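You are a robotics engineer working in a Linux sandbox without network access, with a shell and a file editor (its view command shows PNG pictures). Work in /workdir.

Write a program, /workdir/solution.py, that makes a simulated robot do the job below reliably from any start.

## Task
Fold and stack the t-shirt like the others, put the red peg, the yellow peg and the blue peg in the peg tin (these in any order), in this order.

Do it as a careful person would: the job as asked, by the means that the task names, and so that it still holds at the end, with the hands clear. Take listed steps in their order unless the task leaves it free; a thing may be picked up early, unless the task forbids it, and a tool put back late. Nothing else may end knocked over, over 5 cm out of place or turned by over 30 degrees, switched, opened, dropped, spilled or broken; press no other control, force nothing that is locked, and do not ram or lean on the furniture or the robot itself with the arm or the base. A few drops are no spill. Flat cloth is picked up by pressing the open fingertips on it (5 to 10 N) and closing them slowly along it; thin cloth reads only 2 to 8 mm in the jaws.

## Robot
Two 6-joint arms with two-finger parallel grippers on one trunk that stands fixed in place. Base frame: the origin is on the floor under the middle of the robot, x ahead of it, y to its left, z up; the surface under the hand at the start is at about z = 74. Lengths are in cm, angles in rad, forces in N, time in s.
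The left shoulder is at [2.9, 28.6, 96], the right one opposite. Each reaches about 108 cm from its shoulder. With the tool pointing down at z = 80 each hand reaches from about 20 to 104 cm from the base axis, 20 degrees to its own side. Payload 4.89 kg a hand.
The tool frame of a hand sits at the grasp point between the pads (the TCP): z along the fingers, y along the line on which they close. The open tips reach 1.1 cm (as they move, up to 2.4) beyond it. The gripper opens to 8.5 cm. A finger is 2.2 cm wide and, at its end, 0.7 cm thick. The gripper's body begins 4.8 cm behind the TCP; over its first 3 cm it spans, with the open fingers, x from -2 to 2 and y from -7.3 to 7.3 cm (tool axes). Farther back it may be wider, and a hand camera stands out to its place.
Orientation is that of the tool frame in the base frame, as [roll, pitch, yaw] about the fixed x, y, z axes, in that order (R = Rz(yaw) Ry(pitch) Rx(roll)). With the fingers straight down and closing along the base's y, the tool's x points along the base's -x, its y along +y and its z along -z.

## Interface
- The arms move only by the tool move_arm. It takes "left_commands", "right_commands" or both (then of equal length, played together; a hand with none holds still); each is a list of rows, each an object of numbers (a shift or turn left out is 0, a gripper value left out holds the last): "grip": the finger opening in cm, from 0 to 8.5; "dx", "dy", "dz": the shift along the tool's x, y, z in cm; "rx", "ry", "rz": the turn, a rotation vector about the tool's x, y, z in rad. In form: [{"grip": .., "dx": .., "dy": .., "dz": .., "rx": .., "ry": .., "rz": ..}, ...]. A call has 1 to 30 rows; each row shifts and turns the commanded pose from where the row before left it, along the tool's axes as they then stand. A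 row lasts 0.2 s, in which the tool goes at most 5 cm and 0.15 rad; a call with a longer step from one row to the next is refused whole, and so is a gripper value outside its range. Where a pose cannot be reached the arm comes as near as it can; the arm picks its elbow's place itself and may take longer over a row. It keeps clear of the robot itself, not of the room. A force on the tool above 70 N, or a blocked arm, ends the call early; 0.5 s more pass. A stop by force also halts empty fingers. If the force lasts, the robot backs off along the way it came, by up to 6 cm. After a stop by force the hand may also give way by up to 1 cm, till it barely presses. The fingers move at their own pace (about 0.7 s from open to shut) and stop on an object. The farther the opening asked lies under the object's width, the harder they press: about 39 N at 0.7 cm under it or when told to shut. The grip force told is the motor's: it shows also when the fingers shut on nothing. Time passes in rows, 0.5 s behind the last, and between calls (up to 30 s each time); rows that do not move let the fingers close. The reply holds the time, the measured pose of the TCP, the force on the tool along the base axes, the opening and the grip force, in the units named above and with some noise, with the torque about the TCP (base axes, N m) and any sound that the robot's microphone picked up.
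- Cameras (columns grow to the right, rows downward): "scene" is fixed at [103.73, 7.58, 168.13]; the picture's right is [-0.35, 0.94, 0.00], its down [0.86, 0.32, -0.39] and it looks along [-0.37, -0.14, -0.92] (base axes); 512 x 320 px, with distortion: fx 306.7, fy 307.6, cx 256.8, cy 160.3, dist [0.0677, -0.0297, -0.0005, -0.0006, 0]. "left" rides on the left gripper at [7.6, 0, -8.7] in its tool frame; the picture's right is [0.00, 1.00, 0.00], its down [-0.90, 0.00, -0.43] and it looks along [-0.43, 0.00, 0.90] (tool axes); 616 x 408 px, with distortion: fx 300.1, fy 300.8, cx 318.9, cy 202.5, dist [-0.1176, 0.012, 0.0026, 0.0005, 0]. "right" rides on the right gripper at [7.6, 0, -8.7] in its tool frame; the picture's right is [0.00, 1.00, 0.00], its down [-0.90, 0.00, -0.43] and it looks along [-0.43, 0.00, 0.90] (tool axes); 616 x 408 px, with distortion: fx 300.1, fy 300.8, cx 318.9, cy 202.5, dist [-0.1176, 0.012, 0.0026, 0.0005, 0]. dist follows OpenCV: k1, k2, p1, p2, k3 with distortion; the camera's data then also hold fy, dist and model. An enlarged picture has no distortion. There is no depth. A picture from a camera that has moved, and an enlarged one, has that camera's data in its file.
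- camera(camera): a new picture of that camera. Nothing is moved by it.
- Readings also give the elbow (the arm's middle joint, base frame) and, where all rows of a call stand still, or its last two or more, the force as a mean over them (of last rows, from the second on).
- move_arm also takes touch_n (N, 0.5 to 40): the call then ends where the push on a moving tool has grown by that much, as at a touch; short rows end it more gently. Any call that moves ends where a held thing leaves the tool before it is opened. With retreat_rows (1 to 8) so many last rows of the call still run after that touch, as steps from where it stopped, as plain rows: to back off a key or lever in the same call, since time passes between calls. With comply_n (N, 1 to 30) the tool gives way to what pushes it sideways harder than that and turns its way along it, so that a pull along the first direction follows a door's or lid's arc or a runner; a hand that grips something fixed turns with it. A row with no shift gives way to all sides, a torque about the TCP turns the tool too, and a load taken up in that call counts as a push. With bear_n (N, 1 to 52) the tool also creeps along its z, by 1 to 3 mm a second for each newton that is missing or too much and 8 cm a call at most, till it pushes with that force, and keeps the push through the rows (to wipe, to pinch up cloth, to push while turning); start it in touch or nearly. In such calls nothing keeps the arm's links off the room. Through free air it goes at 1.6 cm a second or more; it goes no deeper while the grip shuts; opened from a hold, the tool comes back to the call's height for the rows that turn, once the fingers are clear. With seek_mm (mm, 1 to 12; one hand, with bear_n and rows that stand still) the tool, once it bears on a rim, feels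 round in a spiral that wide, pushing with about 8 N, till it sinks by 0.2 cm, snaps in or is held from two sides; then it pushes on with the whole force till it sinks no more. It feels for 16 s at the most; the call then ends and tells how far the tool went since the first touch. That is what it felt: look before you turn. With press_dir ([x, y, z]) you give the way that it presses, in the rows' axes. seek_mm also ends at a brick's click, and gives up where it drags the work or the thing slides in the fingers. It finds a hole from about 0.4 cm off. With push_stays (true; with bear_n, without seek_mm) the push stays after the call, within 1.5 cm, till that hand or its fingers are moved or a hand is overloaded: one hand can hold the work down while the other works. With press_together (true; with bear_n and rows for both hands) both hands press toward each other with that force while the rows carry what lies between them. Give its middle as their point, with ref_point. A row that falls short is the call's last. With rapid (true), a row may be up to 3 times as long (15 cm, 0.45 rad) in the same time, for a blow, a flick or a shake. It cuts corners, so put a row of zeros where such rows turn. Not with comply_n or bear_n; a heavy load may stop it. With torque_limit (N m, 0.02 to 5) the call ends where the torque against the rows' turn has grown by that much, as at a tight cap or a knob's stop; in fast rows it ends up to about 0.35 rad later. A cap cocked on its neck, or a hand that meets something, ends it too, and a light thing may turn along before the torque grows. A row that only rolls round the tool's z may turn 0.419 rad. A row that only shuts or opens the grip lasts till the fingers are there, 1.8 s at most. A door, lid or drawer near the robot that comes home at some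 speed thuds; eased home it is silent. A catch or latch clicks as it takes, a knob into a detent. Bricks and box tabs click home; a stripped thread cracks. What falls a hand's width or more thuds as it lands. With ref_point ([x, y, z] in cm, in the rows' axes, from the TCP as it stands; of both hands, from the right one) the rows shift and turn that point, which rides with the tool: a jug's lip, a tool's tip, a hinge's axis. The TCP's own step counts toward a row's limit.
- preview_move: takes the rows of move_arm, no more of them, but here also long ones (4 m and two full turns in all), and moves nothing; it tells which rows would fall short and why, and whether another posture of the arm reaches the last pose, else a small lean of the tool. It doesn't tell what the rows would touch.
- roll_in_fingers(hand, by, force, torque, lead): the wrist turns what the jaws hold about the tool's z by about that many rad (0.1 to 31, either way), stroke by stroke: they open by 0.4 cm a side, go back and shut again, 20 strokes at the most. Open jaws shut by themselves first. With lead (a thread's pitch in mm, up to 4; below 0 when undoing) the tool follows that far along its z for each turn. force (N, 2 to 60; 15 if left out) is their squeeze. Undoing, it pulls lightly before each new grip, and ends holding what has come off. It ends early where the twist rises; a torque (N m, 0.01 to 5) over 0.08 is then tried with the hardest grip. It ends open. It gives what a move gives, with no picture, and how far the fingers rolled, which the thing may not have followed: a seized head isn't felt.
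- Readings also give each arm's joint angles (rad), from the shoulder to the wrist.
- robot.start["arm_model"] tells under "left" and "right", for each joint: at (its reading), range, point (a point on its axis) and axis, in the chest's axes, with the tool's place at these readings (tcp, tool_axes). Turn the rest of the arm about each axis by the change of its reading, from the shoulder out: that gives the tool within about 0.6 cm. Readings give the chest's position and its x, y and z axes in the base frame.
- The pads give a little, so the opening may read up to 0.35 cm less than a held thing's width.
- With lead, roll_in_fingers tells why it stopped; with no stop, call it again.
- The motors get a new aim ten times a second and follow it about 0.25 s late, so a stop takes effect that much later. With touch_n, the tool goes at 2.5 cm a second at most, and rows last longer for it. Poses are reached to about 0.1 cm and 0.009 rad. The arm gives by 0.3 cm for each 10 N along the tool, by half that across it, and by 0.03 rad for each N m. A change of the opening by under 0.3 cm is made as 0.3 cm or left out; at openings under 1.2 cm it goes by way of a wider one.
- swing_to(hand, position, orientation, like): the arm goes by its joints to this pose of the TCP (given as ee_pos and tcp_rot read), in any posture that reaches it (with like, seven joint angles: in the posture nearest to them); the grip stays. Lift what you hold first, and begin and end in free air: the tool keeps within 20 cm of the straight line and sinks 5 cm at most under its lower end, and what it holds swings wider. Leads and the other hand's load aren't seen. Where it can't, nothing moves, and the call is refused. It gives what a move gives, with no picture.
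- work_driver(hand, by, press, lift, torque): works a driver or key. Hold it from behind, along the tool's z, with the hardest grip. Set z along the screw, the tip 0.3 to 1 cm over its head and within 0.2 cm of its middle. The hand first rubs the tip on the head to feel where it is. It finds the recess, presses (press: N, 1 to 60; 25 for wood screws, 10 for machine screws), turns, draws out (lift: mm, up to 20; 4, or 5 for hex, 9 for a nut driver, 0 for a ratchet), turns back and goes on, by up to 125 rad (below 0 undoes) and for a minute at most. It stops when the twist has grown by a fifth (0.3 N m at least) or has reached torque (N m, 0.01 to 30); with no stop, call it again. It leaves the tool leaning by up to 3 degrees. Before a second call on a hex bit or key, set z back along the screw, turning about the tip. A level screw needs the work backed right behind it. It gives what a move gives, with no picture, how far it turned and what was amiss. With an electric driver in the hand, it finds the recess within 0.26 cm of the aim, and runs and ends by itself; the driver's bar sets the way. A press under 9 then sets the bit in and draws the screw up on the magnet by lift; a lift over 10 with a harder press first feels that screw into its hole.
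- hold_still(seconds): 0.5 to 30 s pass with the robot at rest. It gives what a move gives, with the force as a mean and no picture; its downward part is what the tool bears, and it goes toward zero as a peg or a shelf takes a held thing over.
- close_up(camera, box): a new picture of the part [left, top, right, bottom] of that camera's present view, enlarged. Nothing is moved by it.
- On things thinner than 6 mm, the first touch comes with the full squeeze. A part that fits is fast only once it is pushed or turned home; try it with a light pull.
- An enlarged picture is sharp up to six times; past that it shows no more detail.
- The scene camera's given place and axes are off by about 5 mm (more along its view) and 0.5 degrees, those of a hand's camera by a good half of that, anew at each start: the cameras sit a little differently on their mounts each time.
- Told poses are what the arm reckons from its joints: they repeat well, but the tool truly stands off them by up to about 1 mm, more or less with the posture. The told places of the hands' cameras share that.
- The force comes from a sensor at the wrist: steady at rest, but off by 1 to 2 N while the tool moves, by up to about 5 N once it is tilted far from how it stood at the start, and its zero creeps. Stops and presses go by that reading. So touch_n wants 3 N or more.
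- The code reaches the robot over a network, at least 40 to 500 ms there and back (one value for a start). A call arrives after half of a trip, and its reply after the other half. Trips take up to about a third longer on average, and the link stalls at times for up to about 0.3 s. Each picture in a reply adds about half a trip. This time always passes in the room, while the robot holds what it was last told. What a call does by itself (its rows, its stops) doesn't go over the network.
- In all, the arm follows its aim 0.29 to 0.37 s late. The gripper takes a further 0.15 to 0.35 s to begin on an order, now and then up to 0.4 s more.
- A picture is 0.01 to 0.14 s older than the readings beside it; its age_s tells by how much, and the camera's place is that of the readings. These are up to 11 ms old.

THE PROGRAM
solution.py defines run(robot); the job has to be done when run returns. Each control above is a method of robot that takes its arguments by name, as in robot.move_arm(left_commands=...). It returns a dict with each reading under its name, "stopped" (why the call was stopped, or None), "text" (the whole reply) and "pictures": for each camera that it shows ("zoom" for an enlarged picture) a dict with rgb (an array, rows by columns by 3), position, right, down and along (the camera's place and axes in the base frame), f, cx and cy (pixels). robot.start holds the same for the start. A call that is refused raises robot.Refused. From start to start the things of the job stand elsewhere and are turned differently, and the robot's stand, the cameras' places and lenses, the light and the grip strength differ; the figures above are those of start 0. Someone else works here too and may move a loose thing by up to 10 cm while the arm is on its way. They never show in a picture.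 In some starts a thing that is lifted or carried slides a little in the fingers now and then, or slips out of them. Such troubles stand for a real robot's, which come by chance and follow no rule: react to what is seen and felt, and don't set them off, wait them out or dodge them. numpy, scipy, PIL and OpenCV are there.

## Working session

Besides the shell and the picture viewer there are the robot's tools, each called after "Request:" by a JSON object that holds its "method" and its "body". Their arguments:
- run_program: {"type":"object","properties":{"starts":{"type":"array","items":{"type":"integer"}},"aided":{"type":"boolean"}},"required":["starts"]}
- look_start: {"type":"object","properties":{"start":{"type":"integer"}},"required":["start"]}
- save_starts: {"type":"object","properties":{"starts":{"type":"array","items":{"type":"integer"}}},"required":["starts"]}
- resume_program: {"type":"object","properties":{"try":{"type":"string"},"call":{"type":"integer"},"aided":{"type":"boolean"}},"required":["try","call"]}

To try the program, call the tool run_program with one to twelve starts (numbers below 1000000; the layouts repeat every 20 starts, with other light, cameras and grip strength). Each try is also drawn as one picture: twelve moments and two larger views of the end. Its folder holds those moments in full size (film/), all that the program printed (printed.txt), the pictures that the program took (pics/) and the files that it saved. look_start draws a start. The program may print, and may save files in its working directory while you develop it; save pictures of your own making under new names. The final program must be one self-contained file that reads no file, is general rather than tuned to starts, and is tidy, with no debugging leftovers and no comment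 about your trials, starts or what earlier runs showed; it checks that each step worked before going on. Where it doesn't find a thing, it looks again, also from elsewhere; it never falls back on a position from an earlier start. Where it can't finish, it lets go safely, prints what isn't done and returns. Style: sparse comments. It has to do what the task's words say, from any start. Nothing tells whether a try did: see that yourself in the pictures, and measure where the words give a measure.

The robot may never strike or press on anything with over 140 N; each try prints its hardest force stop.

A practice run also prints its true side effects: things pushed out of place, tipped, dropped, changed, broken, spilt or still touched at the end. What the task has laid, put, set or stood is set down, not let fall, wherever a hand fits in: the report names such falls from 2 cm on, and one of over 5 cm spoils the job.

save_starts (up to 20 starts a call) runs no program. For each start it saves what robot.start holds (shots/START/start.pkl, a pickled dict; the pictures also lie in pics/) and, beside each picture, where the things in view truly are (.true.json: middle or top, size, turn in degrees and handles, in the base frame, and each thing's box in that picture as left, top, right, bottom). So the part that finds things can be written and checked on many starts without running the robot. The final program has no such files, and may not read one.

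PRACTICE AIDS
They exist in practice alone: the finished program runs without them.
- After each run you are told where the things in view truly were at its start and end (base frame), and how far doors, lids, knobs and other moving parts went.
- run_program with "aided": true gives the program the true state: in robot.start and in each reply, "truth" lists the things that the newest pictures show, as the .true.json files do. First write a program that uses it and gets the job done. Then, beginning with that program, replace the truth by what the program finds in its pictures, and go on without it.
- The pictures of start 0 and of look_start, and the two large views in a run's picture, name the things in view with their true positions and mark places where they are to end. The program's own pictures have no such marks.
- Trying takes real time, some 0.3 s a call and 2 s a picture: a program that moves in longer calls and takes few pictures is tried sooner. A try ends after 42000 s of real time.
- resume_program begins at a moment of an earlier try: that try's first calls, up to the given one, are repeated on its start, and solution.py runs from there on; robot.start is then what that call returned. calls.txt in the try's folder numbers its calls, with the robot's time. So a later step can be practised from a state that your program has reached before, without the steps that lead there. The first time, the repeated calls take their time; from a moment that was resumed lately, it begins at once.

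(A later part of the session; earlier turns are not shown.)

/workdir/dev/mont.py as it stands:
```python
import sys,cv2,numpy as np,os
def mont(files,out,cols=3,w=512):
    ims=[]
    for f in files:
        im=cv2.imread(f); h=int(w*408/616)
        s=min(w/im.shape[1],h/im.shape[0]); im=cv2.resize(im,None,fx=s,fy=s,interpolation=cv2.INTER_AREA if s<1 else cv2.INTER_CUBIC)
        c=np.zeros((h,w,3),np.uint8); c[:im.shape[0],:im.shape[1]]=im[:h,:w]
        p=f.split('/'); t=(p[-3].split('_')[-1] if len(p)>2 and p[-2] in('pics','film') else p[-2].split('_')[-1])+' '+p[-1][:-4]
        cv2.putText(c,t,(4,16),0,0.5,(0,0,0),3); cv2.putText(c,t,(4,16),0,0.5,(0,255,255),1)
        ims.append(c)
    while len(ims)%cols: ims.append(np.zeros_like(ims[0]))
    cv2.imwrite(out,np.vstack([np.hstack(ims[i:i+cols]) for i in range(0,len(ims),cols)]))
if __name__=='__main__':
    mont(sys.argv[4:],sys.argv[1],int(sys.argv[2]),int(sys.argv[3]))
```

```bash
cd /workdir; cat src/d_cloth.py
```

```text
X, Y = np.array([1.0, 0.0]), np.array([0.0, 1.0])
PRESS = 7.0
TIP_GAP, TIP_INSET, HEM_GAP = 3.5, 1.8, 3.0
SPRING = 1.4    # by which a folded shirt widens on its way to the pile


class Slipped(Exception):
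    pass


class Untidy(Exception):
    pass


class Laundry(Workplace):
    """The work on the t-shirt."""

    def __init__(self, robot):
        super().__init__(robot)
        self.lays_left = 36
        self.stacked = False

    def see_shirt(self, at=None):
        at = np.array([self.far - 22, self.middle]) if at is None else at
        views = []
        for _ in range(3):
            self.travel({h: leaning(h, at + (-5.0, 16.0 * SIDE[h]), 125, 0.0) for h in HANDS})
            views += [self.arms.look(h) for h in HANDS]
            cloth = Cloth.find(Grid(at, np.array([42, 50]), 0.25), views)
            if cloth is None:
                at = self.search("the t-shirt", lambda v: Cloth.find(self.whole(), v)).centre
                views = []
            elif len(cloth.unseen) > 30:
                at = at + 12 * unit(cloth.unseen.mean(0) - at)
            else:
                break
        if cloth is None:
            raise GiveUp("the t-shirt cannot be made out")
        note("cloth", round(len(cloth.points) / 16), round(cloth.print_area, 1), cloth.centre, cloth=cloth)
        return cloth

    def holding(self):
        return [h for h in HANDS if 0.06 < self.arms.gap(h) < 2.2]

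    def carry(self, *legs):
        if not self.arms.move(*legs):
            raise Slipped

    def pinch(self, spots, gap, turn=0.0, follow=0.0, top=TABLE, tilts=None):
        """Pinches the cloth at a place for each hand, closing along the way given with it.
        With follow, the finger on that way's side stays where it is, so the cloth isn't pulled."""
        down = {h: level(h, xy, top + 0.7 - shortfall(gap), closing(h, way, turn), 0.6, (tilts or {}).get(h, 0.0))
                for h, (xy, way) in spots.items()}
        if any(p is None for p in down.values()):
            raise GiveUp("the t-shirt is out of reach")
        note("pinch", down)
        self.travel({h: raised(p, 7) for h, p in down.items()}, gap, [{**down, "step": 3.5}])
        shut = {h: shifted(p, follow * gap / 2 * spots[h][1]) for h, p in down.items()}
        self.arms.move({**down, "rows": 4}, {**shut, "grip": 0.0}, {**shut, "rows": 2 if follow else 1}, bear_n=PRESS)
        for h in spots:
            self.arms.bearing(h, PRESS)
        if any(h not in self.holding() for h in spots):
            self.release(spots)
            raise Slipped

    def release(self, hands, opening=3.6):
        here = {h: self.arms.aim[h] for h in hands}
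        clear = {h: backed(p, 4) for h, p in here.items()}
        self.arms.move({**here, "grip": opening}, clear,
                       {h: leaning(h, p[:2], p[2] + 9, p[3], 0.5 * p[4:]) for h, p in clear.items()})

    def trail(self, hand, length):
        """Lifts the shirt by what the hand holds and lays it out across the site; gives its two ends."""
        start = np.array([self.far - 9, self.middle + 23 * SIDE[hand]])
        end = np.array([self.far - 28, self.middle - 21 * SIDE[hand]])
        p = self.arms.aim[hand]
        yaw = closing(hand, perp(end - start))
        path = [leaning(hand, start + t * (end - start), TABLE + z, yaw)
                for t, z in ((0, length), (0.42, length - 15), (0.86, 4), (1, 1.2))]
        self.carry({hand: leaning(hand, p[:2], TABLE + 0.7 * length, p[3]), "step": 6}, {hand: path[0], "step": 6},
                   {hand: path[0], "rows": 2})
        self.carry(*({hand: p, "step": 5.5} for p in path[1:]))
        self.release([hand])
        return start, end

    def trail_by_tip(self, hand, tip, inset, length):
        xy, way = tip
        self.pinch({hand: (xy - inset * way, perp(way))}, TIP_GAP)
        return self.trail(hand, length)

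    def lay(self, left, right, gap, path, stretch=False):
        """Lifts the shirt by two places and draws it down along a path of (x, height) for the hands."""
        across = unit(left - right)
        turn = wrap(math.pi / 2 - angle(across))
        self.pinch({"left": (left, perp(across)), "right": (right, perp(across))}, gap, turn)
        span = dist(*(self.arms.aim[h][:2] for h in HANDS))
        yaws = {h: self.arms.aim[h][3] + turn for h in HANDS}
        yaws = {h: y + wrap(math.pi - 2 * y) / 2 for h, y in yaws.items()}

        def both(point, span, step):
            x, height = point
            return {**{h: leaning(h, (x, self.middle + SIDE[h] * span / 2), TABLE + height, yaws[h]) for h in HANDS},
                    "step": step}

        up = {h: leaning(h, p[:2], TABLE + 0.55 * path[0][1], p[3]) for h, p in self.arms.aim.items()}
        self.carry({**up, "step": 6}, both(path[0], span, 6), {**both(path[0], span, 4.5), "rows": 2})
        if stretch and span < 45:
            free = self.arms.move(both(path[0], 47, 0.5), touch_n=3.5)
            if len(self.holding()) < 2:
                raise Slipped
            span = max(dist(*(self.arms.aim[h][:2] for h in HANDS)) - (0 if free else 1.5), span)
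            note("span", span, free)
        self.carry(*(both(point, span, 4.2) for point in path[0 if stretch else 1:]))
        return [np.array([path[-1][0], self.middle + SIDE[h] * span / 2]) for h in HANDS]

    def lay_by_tips(self, a, b, inset):
        a, b = sorted((tip - inset * way for tip, way in (a, b)), key=lambda xy: -xy[1])
        path = [(self.far - back, height) for back, height in ((-1, 35), (31, 5), (35, 1.2))]
        ends = self.lay(a, b, TIP_GAP, path, stretch=True)
        self.release(HANDS)
        return ends

    def lay_by_hem(self, hem):
        """Draws the shirt in over the table's edge, so that it ends smooth with its collar near."""
        a, b, up = hem
        spots = [corner + 1.5 * unit(other - corner) + (0.8 + HEM_GAP / 2) * up for corner, other in ((a, b), (b, a))]
        path = [(self.far - 1.5 - back, height) for back, height in ((38, 44), (47, 42), (46, 31), (6, 4), (0, 1.0))]
        self.lay(*sorted(spots, key=lambda xy: -xy[1]), HEM_GAP, path)
        # The jaws open on the table, so that the far finger strokes the pinched pleat out.
        low = {h: raised(self.arms.aim[h], -0.6) for h in HANDS}
        wide = {h: shifted(p, HEM_GAP / 2 * X) for h, p in low.items()}
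        self.arms.move({**low, "rows": 3}, {**wide, "grip": HEM_GAP + 0.3}, wide, bear_n=4)
        for h in HANDS:
            self.arms.bearing(h, 4)
        self.arms.move({h: raised(self.arms.aim[h], 12) for h in HANDS})

    def put_down(self):
        """Lets go of what the hands hold, low over the table and away from its edge and the pile."""
        held, aim = self.holding(), self.arms.aim
        note("put down", held)
        if any(aim[h][2] > TABLE + 8 for h in held):
            spots = {h: (self.far - 18, self.middle + (9 if len(held) == 1 else 9 * SIDE[h])) for h in held}
            over = {h: leaning(h, spots[h], max(aim[h][2], TABLE + 25), aim[h][3]) for h in held}
            self.arms.move({h: over.get(h, self.rest(h)) for h in HANDS})
            self.arms.move({h: leaning(h, spots[h], TABLE + 2, aim[h][3]) for h in held})
        shut = [h for h in HANDS if self.arms.gap(h) < 2.2]
        if shut:
            self.release(shut)

    def recover(self):
        """After a slip: lays out what one hand still holds and gives its ends, or else just lets go."""
        held = self.holding()
        if len(held) == 1 and self.arms.aim[held[0]][2] > TABLE + 8:
            self.arms.move({OTHER[held[0]]: self.rest(OTHER[held[0]]), "step": 9})
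            try:
                return self.trail(held[0], 52)
            except Slipped:
                pass
        self.put_down()
        return None

    def spread(self, at):
        """Works the shirt out until it lies smooth on its face, collar near; gives its frame and outline.
        Trailed by its far tips till it is long (stages 0 to 2), it shows a sleeve and the opposite hem corner.
        Laid by these (3) and then by the sleeves (4 on), it shows its hem. It comes out on its other face if
        a sleeve is taken to the other side."""
        stage, ends, leeway, inset = 0, None, 0, TIP_INSET
        while self.lays_left > 0:
            self.lays_left -= 1
            cloth, at, self.heap = self.see_shirt(at), None, None
            hem = cloth.hem()
            try:
                if hem and abs(unit(hem[0] - hem[1])[1]) > 0.35:
                    shirt, misfit, sleeve = cloth.fit_shirt(hem)
                    note("fit", shirt, misfit, sleeve)
                    placed = dist(shirt.centre, (self.far, self.middle)) < 5 and shirt.axis[0] < -0.97
                    if placed and cloth.print_area > 3:
                        stage, ends = 3, self.trail_by_tip("right", cloth.farthest(shirt.at(8, -15)), inset, 52)
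                    elif placed and misfit < min(1.9 + 0.3 * leeway, 2.6) and sleeve > 25 - 15 * leeway:
                        return shirt, cloth
                    else:
                        self.lay_by_hem(hem)
                        stage, ends, leeway = 0, None, leeway + (placed and misfit < 3)
                elif stage < 2 or stage == 2 and Box.around(cloth.points).length < 44:
                    tip = cloth.farthest(ends[1] if stage else cloth.centre)
                    hand = self.handiest(tip[0], (self.far - 9, self.middle - 23))
                    stage, ends = stage + 1, self.trail_by_tip(hand, tip, inset, 52 if stage else 46)
                elif stage < 4:
                    first = cloth.extreme(ends[1] - ends[0], ends[1])
                    stage, ends = 4, self.lay_by_tips(first, cloth.farthest(first[0]), inset)
                else:
                    tip = cloth.extreme(X)
                    end = max((cloth.extreme(SIDE[h] * Y, xy, 6) for h, xy in zip(HANDS, ends)),
                              key=lambda e: dist(e[0], tip[0]))
                    stage, ends = (stage + 1) % 8, self.lay_by_tips(tip, end, inset)
                inset = TIP_INSET
            except Slipped:
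                ends = self.recover()
                stage, inset = 3 if ends else 0, min(inset + 0.7, 4.5)
        raise GiveUp("the t-shirt cannot be spread out")

    def fold_over(self, edges, way, gap, inset, top, tilts):
        """Takes places on an edge, each given with a point of its fold line, over that line along way."""
        spots = {h: (xy + (inset + gap / 2) * way, way) for h, (xy, _) in edges.items()}
        try:
            self.pinch(spots, gap, follow=1.0, tilts=tilts)
        except Slipped:
            return
        legs = []
        for t, rise in ((0.2, 0.36), (0.5, 0.66), (1.0, 0.86), (1.5, 0.62), (1.8, 0.3), (2.0, 0.0)):
            leg = {"step": 3.0}
            for h, (_, line) in edges.items():
                p = self.arms.aim[h]
                radius = max((line - p[:2]) @ way, 1.5)
                z = TABLE + rise * radius + (0.4 + 0.3 * t) * top + 1.1 * abs(math.sin(tilt_of(p)))
                leg[h] = leaning(h, p[:2] + t * radius * way, z, p[3], p[4:] - 0.4 * t * way)
            legs.append(leg)
        back = {h: raised(self.arms.aim[h], 0.8) for h in edges}
        if not self.arms.move(*legs):
            aim = self.arms.aim
            self.arms.move(min(back, legs[-1], key=lambda leg: sum(dist(leg[h][:2], aim[h][:2]) for h in edges)))
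        self.release(edges, 2.4)

    def flap(self, shirt, cloth, side):
        """By hand, the hem corner and the sleeve tip that lie beyond this side's fold line, with that line."""
        half, out = (self.size[1] - SPRING) / 2, side * perp(shirt.axis)
        along, across = shirt.local(cloth.edge).T
        own = "left" if out[1] > 0 else "right"
        hem = along[(side * across > half + 2) & (along < 4)]
        foot = 2.1 + (np.clip(np.percentile(hem, 20), -1.5, 1.5) if len(hem) else 0.0)
        corner, sleeve = (cloth.tip(side * across - 5 * np.maximum(np.abs(along - u) - within, 0))[0]
                          for u, within in ((foot, 1.0), (30, 11)))
        edges = {}
        if side * shirt.local(corner)[1] > half + 1.2:
            edges[own] = shirt.at(foot, shirt.local(corner)[1]), shirt.at(0, (half - 1.5) * side)
        if side * shirt.local(sleeve)[1] > half + 2.2:
            edges[OTHER[own]] = sleeve - 0.8 * out, shirt.at(0, half * side)
        return edges, -out, {OTHER[own]: 0.15}

    def fold_sides(self, shirt, cloth):
        for attempt in range(6):
            flaps = [f for f in (self.flap(shirt, cloth, side) for side in (1, -1)) if f[0]]
            if not flaps:
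                break
            edges, way, tilts = flaps[0]
            self.fold_over(edges, way, 3.2, -0.6 if attempt < 2 else 0.0, 1.2, tilts)
            cloth = self.see_shirt()
            note("folded side")
        strip = cloth.box(shirt.axis)
        note("strip", strip)
        note("peek", strip.centre, 28)
        if abs(strip.width + SPRING - self.size[1]) > 2.8 or strip.length < 38:
            raise Untidy
        return strip, cloth

    def fold_up(self, strip, cloth):
        """Folds the hem up to the shoulders."""
        crease, bundle = strip.length / 2 - self.size[0] + 0.5, strip
        along, across = strip.local(cloth.points).T
        hem = across[along < 4.5 - strip.length / 2]
        lanes = {"left": min(hem.min() + 1.4, -6.0), "right": max(hem.max() - 1.4, 6.0)}
        for _ in range(3):
            along, across = strip.local(cloth.points).T
            ends = {h: np.percentile([along[np.abs(across - t * lane) < 0.3].min(initial=crease)
                                      for t in np.linspace(0, 1, 9)], 65) for h, lane in lanes.items()}
            edges = {h: (strip.at(end, lanes[h]), strip.at(crease)) for h, end in ends.items() if end < crease - 5}
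            if not edges:
                break
            self.fold_over(edges, strip.axis, 4.0, -1.1, 2.2, {h: 0.1 for h in HANDS})
            cloth = self.see_shirt()
            bundle = cloth.box(strip.axis)
        note("bundle", bundle, cloth.bulge(bundle))
        note("peek", bundle.centre, 20)
        if np.abs(self.size - (bundle.length, bundle.width + SPRING)).max() > 3.0:
            raise Untidy
        return bundle

    def take_crease(self, bundle, turn):
        """Pinches the corners of the crease, deep enough for its inner layers; tells how deep."""
        span = np.clip(bundle.width, self.size[1] - 2.2, self.size[1]) - 3.6
        bite = 2.8 + np.clip(bundle.length - self.size[0] + 0.7, 0, 1.3)
        for attempt in range(4):
            gap = bite + 1.7
            along = bite - gap / 2 - bundle.length / 2
            spots = {h: (bundle.at(along, -SIDE[h] * span / 2), bundle.axis) for h in HANDS}
            try:
                self.pinch(spots, gap, turn, 1.0)
            except Slipped:
                bundle = self.see_shirt().box(bundle.axis)
                continue
            note("crease", bite, *(self.arms.gap(h) for h in HANDS))
            if attempt or min(self.arms.gap(h) for h in HANDS) > 0.42:
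                return bite
            self.release(HANDS, 2.6)
            bite += 1.0
        raise Slipped

    def stack(self, bundle):
        """Lifts the bundle by its crease and lays it on the pile, collar first and face up."""
        turn = wrap(angle(self.pile.axis) - angle(-bundle.axis))
        bite = self.take_crease(bundle, turn)
        base, length = dict(self.arms.aim), max(bundle.length, self.size[0] - 0.5)
        span, hang = dist(*(p[:2] for p in base.values())) + 0.5, length - bite + 2.8
        end = bite - 1.2 - length / 2
        path = [{h: leaning(h, self.pile.at(end + along, SIDE[h] * span / 2), self.pile.top + height,
                            base[h][3] + turn, lean * self.pile.axis) for h in HANDS}
                for along, height, lean in ((hang + 1.5, hang + 2, 0.0), (hang + 0.5, hang - 2, 0.0),
                                            (6, 5.5, 0.56), (0, 2.3, 0.8))]
        up = {h: pose(p[:2] + 0.6 * hang * bundle.axis, path[0][h][2], p[3]) for h, p in base.items()}
        self.carry({**{h: raised(p, 4) for h, p in base.items()}, "step": 2.5}, {**up, "step": 4},
                   {**path[0], "step": 3.5}, {**path[0], "rows": 3})
        note("peek")
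        self.carry(*({**p, "step": 3} for p in path[1:]))
        self.release(HANDS, 2.6)

    def untidiness(self):
        """The worst fault of the shirt on the pile, as a share of what still counts as neat."""
        view = self.peer("right", self.pile.centre, 34)
        cloth = Cloth.find(Grid(self.pile.centre, 28, 0.2), [view], self.pile.top + 1)
        if cloth is None or cloth.print_area < 12:
            return np.inf
        box, local = cloth.box(self.pile.axis), self.pile.local(cloth.points)
        edges = np.abs([local.max(0) - self.size / 2, local.min(0) + self.size / 2])
        note("stacked", local.min(0), local.max(0), box, cloth.bulge(box), len(cloth.points) / 25 / box.length / box.width, cloth.print_area, box.local(cloth.print.mean(0)), cloth=cloth)
        note("peek", self.pile.centre, 22)
        return max(edges.max() / 2.5, np.abs(self.size - (box.length, box.width)).max() / 2.5, cloth.bulge(box) / 1.5,
                   abs(box.local(cloth.print.mean(0))[1]) / 2.2)

    def free_pile(self):
        """Takes the shirt off and away from the pile, and draws the pile back to its place."""
        for attempt in range(5):
            cloth = self.see_shirt((self.pile.centre + (self.far - 22, self.middle)) / 2)
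            beside = self.pile.distance(cloth.points)
            if beside.min() > 2.5:
                self.see_pile()
                self.draw_pile(self.pile_home)
                return
            over = (self.size / 2 - np.abs(self.pile.local(cloth.points))).min(1)
            deep = np.minimum(cloth.inside(cloth.points), 3 + attempt)
            i = np.argmax(np.minimum(deep, np.maximum(over, beside) - 1.5) - 0.01 * cloth.points[:, 0])
            try:
                self.pinch({"right": (cloth.points[i], X)}, 5.0, top=self.pile.top + 0.5 if over[i] > 0 else TABLE)
                p = self.arms.aim["right"]
                self.carry({"right": leaning("right", p[:2], TABLE + 46, p[3])})
            except Slipped:
                pass
            self.put_down()
        raise GiveUp("the t-shirt cannot be taken off the pile")

    def do_shirt(self):
        self.clear_site()
        at = self.heap.centre
        for attempt, allowed in enumerate((0.85, 0.97, 1.0)):
            try:
                bundle = self.fold_up(*self.fold_sides(*self.spread(at)))
                self.dock_pile(bundle)
                self.stack(bundle)
                fault = self.untidiness()
                note("untidiness", fault)
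                if fault < allowed or attempt == 2 or self.lays_left < 8:
                    self.stacked = fault < 2
                    if fault < 1:
                        return
                    break
            except (Slipped, Untidy):
                note("failed")
                self.put_down()
            if self.pile_home:
                self.free_pile()
            at = None
        raise GiveUp("the t-shirt is not folded and stacked neatly")


def run(robot):
    job = Laundry(robot)

    def done(step):
        try:
            step()
        except (GiveUp, robot.Refused) as reason:
            print("Not done:", reason)
            job.put_down()
            return False
        return True

    if done(job.survey):
        done(job.do_shirt)
        done(job.return_pile)
        done(job.return_tin)
    if job.stacked:
        done(job.fill_tin)
    else:
        print("Not done: the t-shirt is not stacked, so the pegs are not put in the tin")
    job.travel({})
```

```bash
cd /workdir; P=runs/018_start316/pics; python3 dev/mont.py v/a.png 4 460 $P/206_right.png $P/208_left.png $P/219_left.png $P/221_left.png $P/222_left.png $P/224_left.png $P/235_left.png $P/236_left.png $P/238_left.png $P/255_left.png $P/257_left.png $P/258_left.png $P/261_left.png $P/271_left.png $P/272_left.png $P/274_left.png $P/285_left.png $P/286_left.png $P/009_right.png $P/015_left.png; tail -30 runs/018_start316/calls.txt; cat runs/018_start316/printed.txt
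```

```text
220 413.6 s move_arm
221 413.7 s camera
222 414.9 s camera
223 417.4 s move_arm
224 417.5 s camera
225 420.0 s move_arm
226 421.3 s move_arm
227 423.2 s move_arm
228 424.8 s move_arm
229 427.2 s move_arm
230 428.2 s move_arm
231 430.9 s move_arm
232 433.1 s move_arm
233 435.0 s move_arm
234 435.1 s camera
235 436.1 s camera
236 438.6 s move_arm
237 438.6 s camera
238 440.7 s move_arm
239 442.0 s move_arm
240 444.1 s move_arm
241 445.6 s move_arm
242 450.4 s move_arm
243 451.3 s move_arm
244 454.2 s move_arm
245 456.5 s move_arm
246 458.4 s move_arm
247 458.5 s camera
248 460.0 s camera
249 462.2 s move_arm
```

View /workdir/v/a.png

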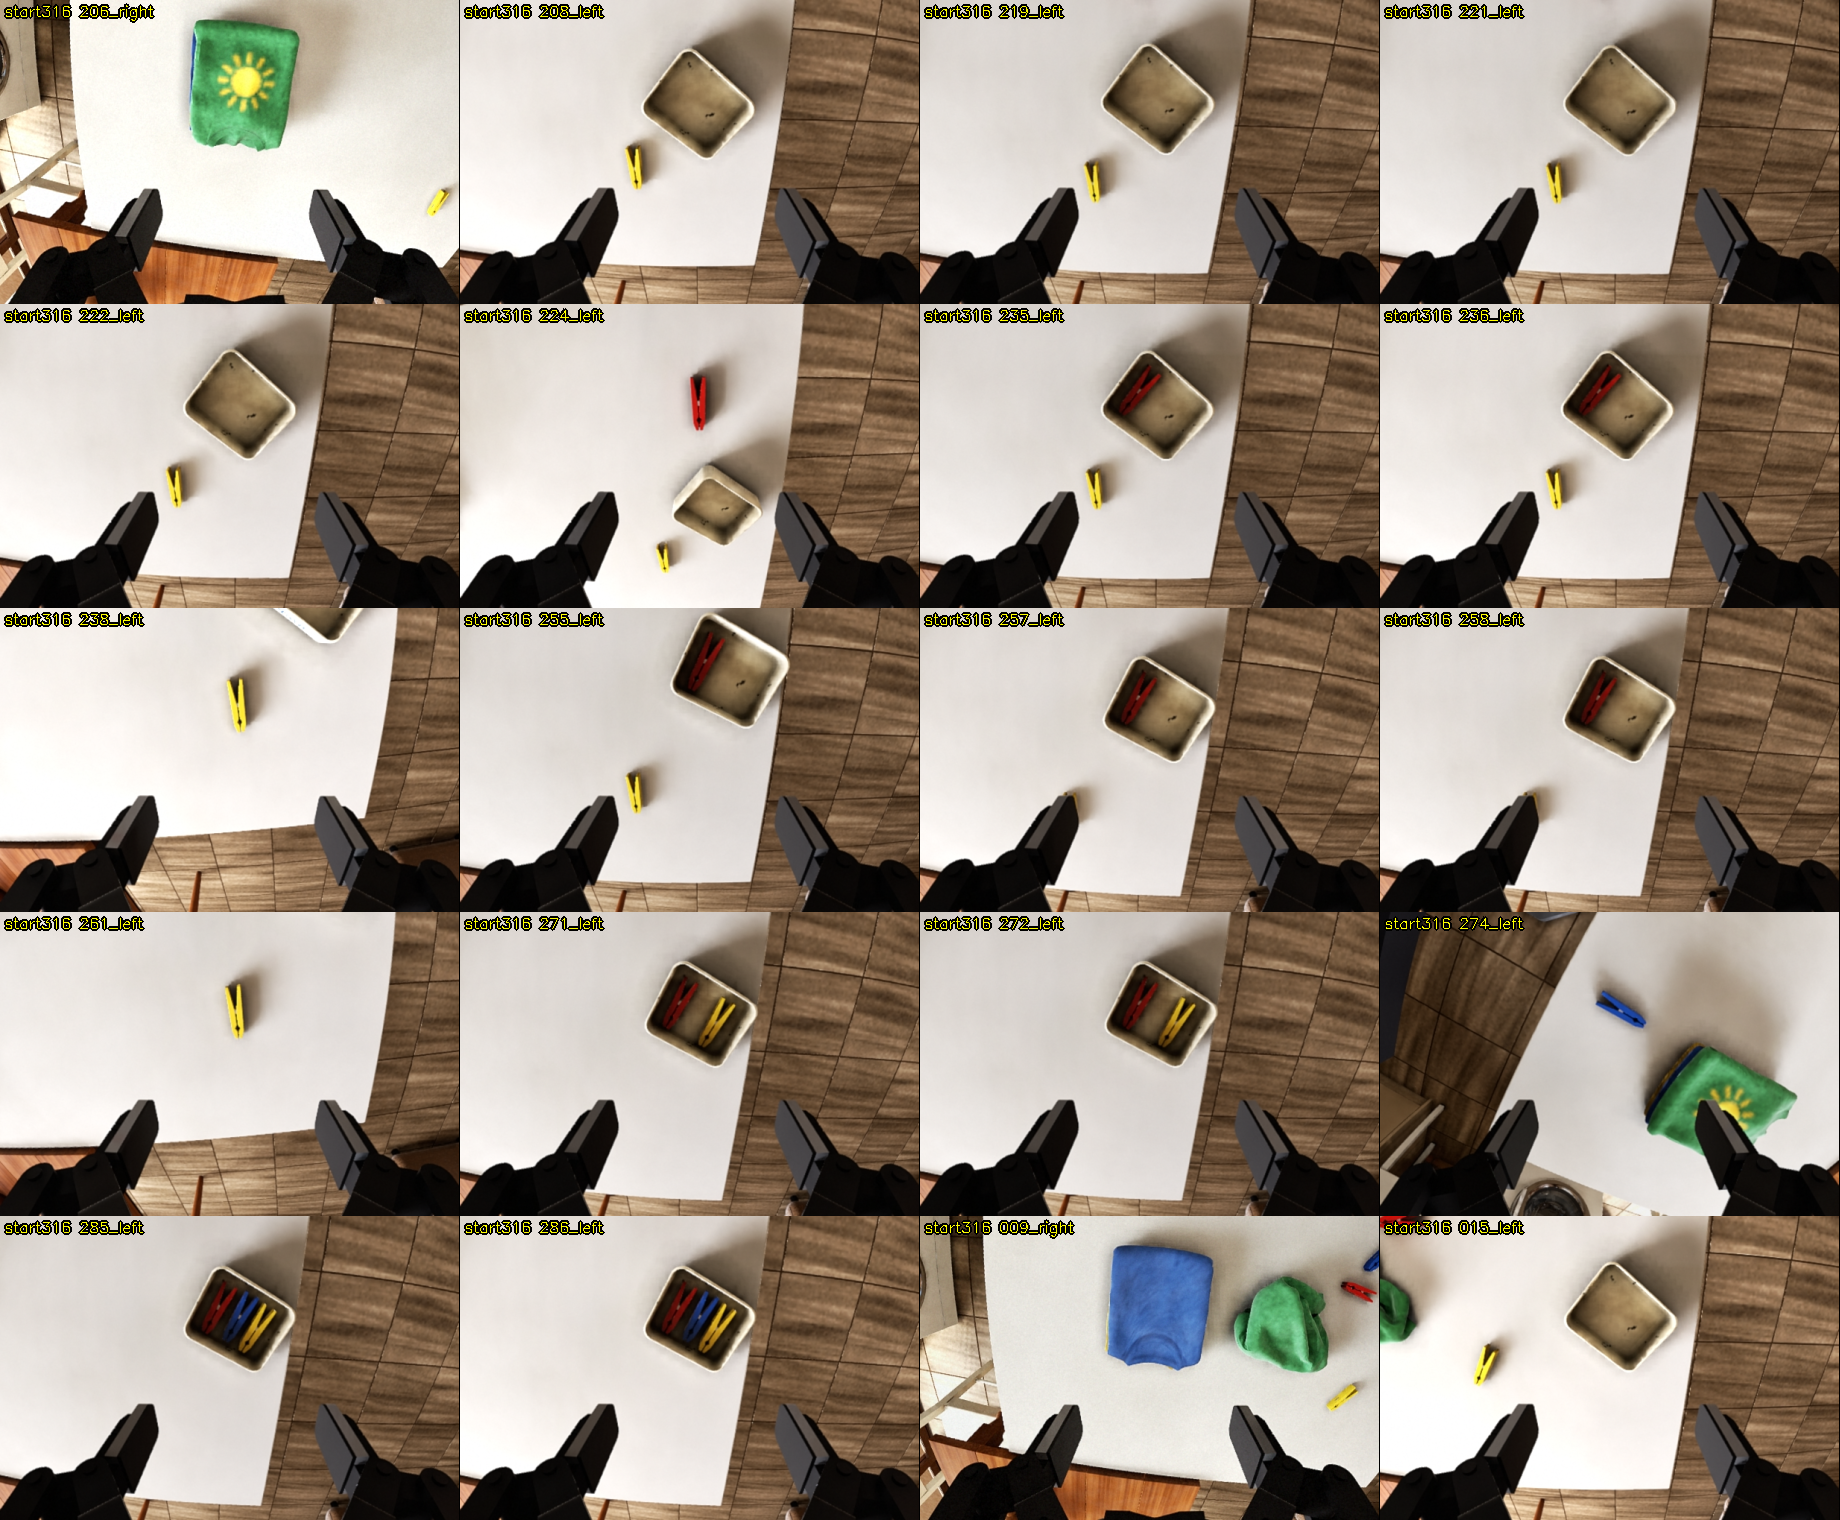

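```bash
cd /workdir; wc -l runs/018_start316/calls.txt; head -5 runs/018_start316/calls.txt; grep -n camera runs/018_start316/calls.txt | tail -25; ls runs/018_start316/film; ls runs/018_start316/pics | grep png | wc -l; grep -c camera runs/018_start316/calls.txt; for n in 206_right 208_left 219_left 221_left 222_left 224_left 235_left 236_left 238_left 255_left 257_left 286_left; do echo $n; cat runs/018_start316/pics/$n.json | tr -d '\n ' | cut -c1-420; echo; done
```

```text
249 runs/018_start316/calls.txt
1 1.7 s move_arm
2 1.8 s camera
3 2.0 s camera
4 3.6 s move_arm
5 3.9 s camera
140:140 278.4 s camera
141:141 278.6 s camera
143:143 280.5 s camera
148:148 289.8 s camera
155:155 308.6 s camera
161:161 320.4 s camera
167:167 331.0 s camera
173:173 342.9 s camera
175:175 344.8 s camera
185:185 361.3 s camera
187:187 363.8 s camera
188:188 364.9 s camera
190:190 366.6 s camera
200:200 383.6 s camera
201:201 384.9 s camera
203:203 386.6 s camera
219:219 410.6 s camera
221:221 413.7 s camera
222:222 414.9 s camera
224:224 417.5 s camera
234:234 435.1 s camera
235:235 436.1 s camera
237:237 438.6 s camera
247:247 458.5 s camera
248:248 460.0 s camera
00_0s.png
01_41s.png
02_62s.png
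03_87s.png
04_107s.png
05_135s.png
06_165s.png
07_212s.png
08_253s.png
09_318s.png
10_376s.png
11_462s.png
63
60
206_right
{"position":[66.42,-31.15,119.19],"right":[-0.1759,0.9845,-0.0022],"down":[0.8888,0.1597,0.4297],"along":[0.4234,0.0736,-0.903],"f":300.1,"cx":318.9,"cy":202.5,"fy":300.8,"dist":[-0.1176,0.012,0.0026,0.0005,0],"model":"radial","age_s":0.103}

208_left
{"position":[72.63,41.32,108.83],"right":[0.0046,1.0,0.001],"down":[0.9013,-0.0046,0.4333],"along":[0.4333,-0.0011,-0.9013],"f":300.1,"cx":318.9,"cy":202.5,"fy":300.8,"dist":[-0.1176,0.012,0.0026,0.0005,0],"model":"radial","age_s":0.105}

219_left
{"position":[69.06,42.12,109.05],"right":[-0.0049,1.0,-0.0044],"down":[0.9003,0.0063,0.4351],"along":[0.4351,-0.002,-0.9004],"f":300.1,"cx":318.9,"cy":202.5,"fy":300.8,"dist":[-0.1176,0.012,0.0026,0.0005,0],"model":"radial","age_s":0.101}

221_left
{"position":[68.88,41.84,109.05],"right":[-0.005,1.0,-0.0042],"down":[0.9004,0.0064,0.435],"along":[0.4351,-0.0016,-0.9004],"f":300.1,"cx":318.9,"cy":202.5,"fy":300.8,"dist":[-0.1176,0.012,0.0026,0.0005,0],"model":"radial","age_s":0.119}

222_left
{"position":[68.88,41.84,109.04],"right":[-0.005,1.0,-0.0043],"down":[0.9004,0.0065,0.435],"along":[0.435,-0.0017,-0.9005],"f":300.1,"cx":318.9,"cy":202.5,"fy":300.8,"dist":[-0.1176,0.012,0.0026,0.0005,0],"model":"radial","age_s":0.115}

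224_left
{"position":[50.43,39.63,108.95],"right":[0.0433,0.9991,0.0031],"down":[0.9001,-0.0403,0.4339],"along":[0.4336,-0.016,-0.9009],"f":300.1,"cx":318.9,"cy":202.5,"fy":300.8,"dist":[-0.1176,0.012,0.0026,0.0005,0],"model":"radial","age_s":0.098}

235_left
{"position":[68.7,41.82,109.17],"right":[0.0046,1.0,0.0038],"down":[0.902,-0.0057,0.4319],"along":[0.4319,0.0015,-0.902],"f":300.1,"cx":318.9,"cy":202.5,"fy":300.8,"dist":[-0.1176,0.012,0.0026,0.0005,0],"model":"radial","age_s":0.095}

236_left
{"position":[68.7,41.82,109.17],"right":[0.0046,1.0,0.0037],"down":[0.9019,-0.0057,0.432],"along":[0.432,0.0014,-0.9019],"f":300.1,"cx":318.9,"cy":202.5,"fy":300.8,"dist":[-0.1176,0.012,0.0026,0.0005,0],"model":"radial","age_s":0.098}

238_left
{"position":[82.94,31.6,108.67],"right":[0.126,0.992,0.0003],"down":[0.8712,-0.1108,0.4783],"along":[0.4745,-0.0599,-0.8782],"f":300.1,"cx":318.9,"cy":202.5,"fy":300.8,"dist":[-0.1176,0.012,0.0026,0.0005,0],"model":"radial","age_s":0.114}

255_left
{"position":[68.6,41.75,109.01],"right":[0.008,1.0,0.0039],"down":[0.9004,-0.009,0.4349],"along":[0.4349,0.0,-0.9005],"f":300.1,"cx":318.9,"cy":202.5,"fy":300.8,"dist":[-0.1176,0.012,0.0026,0.0005,0],"model":"radial","age_s":0.105}

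257_left
{"position":[63.44,45.25,108.98],"right":[-0.0583,0.9983,0.0038],"down":[0.8997,0.0509,0.4336],"along":[0.4327,0.0287,-0.9011],"f":300.1,"cx":318.9,"cy":202.5,"fy":300.8,"dist":[-0.1176,0.012,0.0026,0.0005,0],"model":"radial","age_s":0.124}

286_left
{"position":[63.35,45.44,109.11],"right":[-0.0574,0.9983,-0.0038],"down":[0.902,0.0535,0.4285],"along":[0.428,0.0211,-0.9035],"f":300.1,"cx":318.9,"cy":202.5,"fy":300.8,"dist":[-0.1176,0.012,0.0026,0.0005,0],"model":"radial","age_s":0.119}
```

```bash
cd /workdir; cat src/a_motion.py; cat dev/final.py dev/build.py
```

```text
"""Fold the t-shirt, lay it on the pile, then put the three pegs in their tin."""
import itertools
import math

import cv2
import numpy as np
from scipy import ndimage, optimize
from scipy.spatial.transform import Rotation

TABLE = 74.0
HANDS = ("left", "right")
SIDE = {"left": 1, "right": -1}
OTHER = {"left": "right", "right": "left"}
OPEN = 8.5
TIP = 2.4          # shut fingertips beyond the TCP
STIFFNESS = 33.0   # N per cm along the tool
REACH = 80.0       # shoulder to first wrist joint, short of the straight arm


class GiveUp(Exception):
    pass


def unit(v):
    v = np.asarray(v, float)
    return v / max(np.linalg.norm(v), 1e-9)


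def heading(a):
    return np.array([math.cos(a), math.sin(a)])


def angle(v):
    return math.atan2(v[1], v[0])


def perp(v):
    return np.array([-v[1], v[0]], float)


def wrap(a):
    return (a + math.pi) % (2 * math.pi) - math.pi


def dist(a, b):
    return float(np.linalg.norm(np.subtract(a, b)))


# A pose is [x, y, z, yaw, lean x, lean y]: the place of the shut fingertips, the turn about the
# vertical (at 0 the jaws close along y) and the way in which the fingers point off the vertical.

def pose(xy, z, yaw, lean=(0.0, 0.0)):
    return np.array([xy[0], xy[1], z, yaw, lean[0], lean[1]], float)


def raised(p, dz):
    return p + [0, 0, dz, 0, 0, 0]


def shifted(p, xy):
    return p + [*xy, 0, 0, 0, 0]


def tool_frame(p):
    c, s = math.cos(p[3]), math.sin(p[3])
    R = cv2.Rodrigues(np.array([p[5], -p[4], 0.0]))[0] @ np.array([[-c, -s, 0], [-s, c, 0], [0, 0, -1.0]])
    return p[:3] - TIP * R[:, 2], R


def pose_of(tcp, R, near_yaw):
    lean = unit(R[:2, 2]) * math.acos(np.clip(-R[2, 2], -1, 1))
    upright = cv2.Rodrigues(np.array([-lean[1], lean[0], 0.0]))[0] @ R
    yaw = near_yaw + wrap(angle(-upright[:2, 0]) - near_yaw)
    return np.r_[tcp + TIP * R[:, 2], yaw, lean]


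def shoulder(hand):
    return np.array([6.0, 42.0 * SIDE[hand], 96.0])


def outward(hand, xy):
    return unit(np.asarray(xy[:2]) - shoulder(hand)[:2])


def reaches(hand, p):
    tcp, R = tool_frame(p)
    w = tcp - 24.2 * R[:, 2] - shoulder(hand)
    r = math.sqrt(max(w[0] ** 2 + w[1] ** 2 - 13.4 ** 2, 1.0))
    a = angle(w) + SIDE[hand] * math.atan2(13.4, r)
    k = np.cross(R[:, 2], [-math.sin(a), math.cos(a), 0])
    if np.linalg.norm(k) < 0.35 or abs(p[3] - a) > 2.7:
        return False
    k = unit(k)
    return 22 < math.hypot(r - 10 * k[:2] @ heading(a), w[2] - 10 * k[2]) < REACH


def leaning(hand, xy, z, yaw, lean=(0.0, 0.0)):
    """The pose, with its lean given up for one away from the shoulder as far as the reach asks for."""
    for more in np.arange(0, 1.0, 0.025):
        p = pose(xy, z, yaw, np.multiply(lean, max(1 - 4 * more, 0)) + more * outward(hand, xy))
        if reaches(hand, p):
            break
    return p


def level(hand, xy, z, yaw, play=0.0, tilt=0.0):
    """The nearest pose in reach with both fingertips at one height, turned by play at most; or None."""
    options = itertools.product(np.arange(-play, play + 0.01, 0.1), np.arange(-0.8, 0.81, 0.05))
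    for turn, lean in sorted(options, key=lambda o: 1.5 * abs(o[0]) + abs(o[1] - tilt)):
        p = pose(xy, z + 1.1 * abs(math.sin(lean)), yaw + turn, lean * heading(yaw + turn))
        if reaches(hand, p) and reaches(hand, raised(p, 8)):
            return p
    return None


def tilt_of(p):
    return p[4:] @ heading(p[3])


def closing(hand, way, turn=0.0):
    """The easier yaw at which the jaws close along way, for a hand that is to turn by turn afterwards."""
    easy = -0.45 * SIDE[hand] - turn / 2
    return easy + wrap(2 * (angle(way) - math.pi / 2 - easy)) / 2


def backed(p, by):
    return p - np.r_[by * tool_frame(p)[1][:, 2], 0, 0, 0]


def shortfall(gap):
    """How far the fingertips stand back at this opening."""
    return 1.3 * (gap / OPEN) ** 2


def camera_axes(picture):
    return np.array([picture["right"], picture["down"], picture["along"]], float)


class Arms:
    def __init__(self, robot):
        self.robot = robot
        self.reply = robot.start
        self.aim = {h: self.measured(h, 0.0) for h in HANDS}
        self.mounts = {}
        for h in HANDS:
            (tcp, R), picture = self.frame(h), robot.start["pictures"][h]
            self.mounts[h] = R.T @ (picture["position"] - tcp), camera_axes(picture) @ R

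    def frame(self, hand):
        return (np.array(self.reply[hand + "_ee_pos"], float),
                Rotation.from_euler("xyz", self.reply[hand + "_tcp_rot"]).as_matrix())

    def measured(self, hand, near_yaw=None):
        return pose_of(*self.frame(hand), self.aim[hand][3] if near_yaw is None else near_yaw)

    def gap(self, hand):
        return self.reply[hand + "_finger_gap"]

    def look(self, hand):
        reply = self.robot.camera(camera=hand)
        note("look", hand, reply=reply)
        picture = reply["pictures"][hand]
        offset, axes = self.mounts[hand]
        R = camera_axes(picture).T @ axes
        tool = np.array(picture["position"]) - R @ offset, R
        self.aim[hand] = np.r_[pose_of(*tool, 0.0)[:3], self.aim[hand][3:]]
        return View(picture, tool, self.gap(hand))

    def bearing(self, hand, push):
        """Takes the commanded place from the reading of a hand at rest that pushes with this force."""
        self.aim[hand] = np.r_[backed(self.measured(hand), -push / STIFFNESS)[:3], self.aim[hand][3:]]

    def move(self, *legs, **options):
        """Plays legs in turn and tells whether they ran to their end. A leg gives poses by hand, and may
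        give a grip (set as it begins), a step (cm a row) and a least number of rows."""
        hands = [h for h in HANDS if any(h in leg for leg in legs)]
        here = {h: self.aim[h] for h in hands}
        track = []
        for leg in legs:
            to = {h: here[h] if leg.get(h) is None else leg[h] for h in hands}
            step = leg.get("step", 4.5)
            turn = 0.13 if step <= 4.5 else 0.36
            n = max(leg.get("rows", 1), *(math.ceil(max(
                (dist(to[h][:3], here[h][:3]) + TIP * dist(to[h][4:], here[h][4:])) / step,
                (abs(to[h][3] - here[h][3]) + dist(to[h][4:], here[h][4:])) / turn)) for h in hands))
            for i in range(1, n + 1):
                track.append({h: (here[h] + (to[h] - here[h]) * i / n,
                                  leg.get("grip") if i == 1 and h in leg else None) for h in hands})
            here = to
        size = math.ceil(len(track) / math.ceil(len(track) / 30))
        return all(self._play(track[i:i + size], hands, options) for i in range(0, len(track), size))

    def _play(self, track, hands, options):
        args = dict(options)
        for h in hands:
            rows = args[h + "_commands"] = []
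            at, R = tool_frame(self.aim[h])
            for p, grip in (t[h] for t in track):
                to, S = tool_frame(p)
                shift, turn = R.T @ (to - at), Rotation.from_matrix(R.T @ S).as_rotvec()
                if np.linalg.norm(shift) > 4.9 or np.linalg.norm(turn) > 0.147:
                    args["rapid"] = True
                rows.append(dict(zip(("dx", "dy", "dz", "rx", "ry", "rz"), map(float, np.r_[shift, turn]))))
                if grip is not None:
                    rows[-1]["grip"] = float(grip)
                at, R = to, S
        self.reply = self.robot.move_arm(**args)
        note("move", len(track), {h: track[-1][h][0] for h in hands}, reply=self.reply)
        stopped = bool(self.reply["stopped"])
        for h in hands:
            wanted = track[-1][h][0]
            now = self.measured(h, wanted[3] if not stopped else (wanted[3] + self.aim[h][3]) / 2)
            short = dist(now[:2], wanted[:2]) > 0.8 or abs(now[2] - wanted[2]) > 2.2
            self.aim[h] = now if stopped or short else wanted
        return not stopped
import re,os
os.chdir('/workdir')
src=''.join(open(f'src/{n}.py').read() for n in ['a_motion','b_vision','c_job','d_cloth'])
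src=re.sub(r'^ *note\(.*\)\n','',src,flags=re.M)
src=src.replace('''        reply = self.robot.camera(camera=hand)
        picture = reply["pictures"][hand]
''','''        picture = self.robot.camera(camera=hand)["pictures"][hand]
''')
assert 'note' not in src and not re.search(r'\bP[.\[]',src)
open('solution.py','w').write(src)
print(len(src.splitlines()),'lines, widest',max(map(len,src.splitlines())))
import sys,pickle,numpy as np,os
os.chdir('/workdir')
cfg={}
exec(open('dev/cfg.py').read(),cfg)
src=''.join(open(f'src/{n}.py').read() for n in ['a_motion','b_vision','c_job','d_cloth'])
S=[]
for n in range(20):
    s=pickle.load(open(f'shots/{n}/start.pkl','rb')); S.append([round(float(v),1) for v in list(s['left_ee_pos'])+list(s['right_ee_pos'])])
h=open('dev/hook.py').read().replace('%STARTS%',repr(S)).replace('%VARIANTS%',repr(cfg['VARIANTS'])).replace('%STOP%',repr(cfg['STOP']))
open('solution.py','w').write(src+cfg.get('EXTRA','')+h)
```

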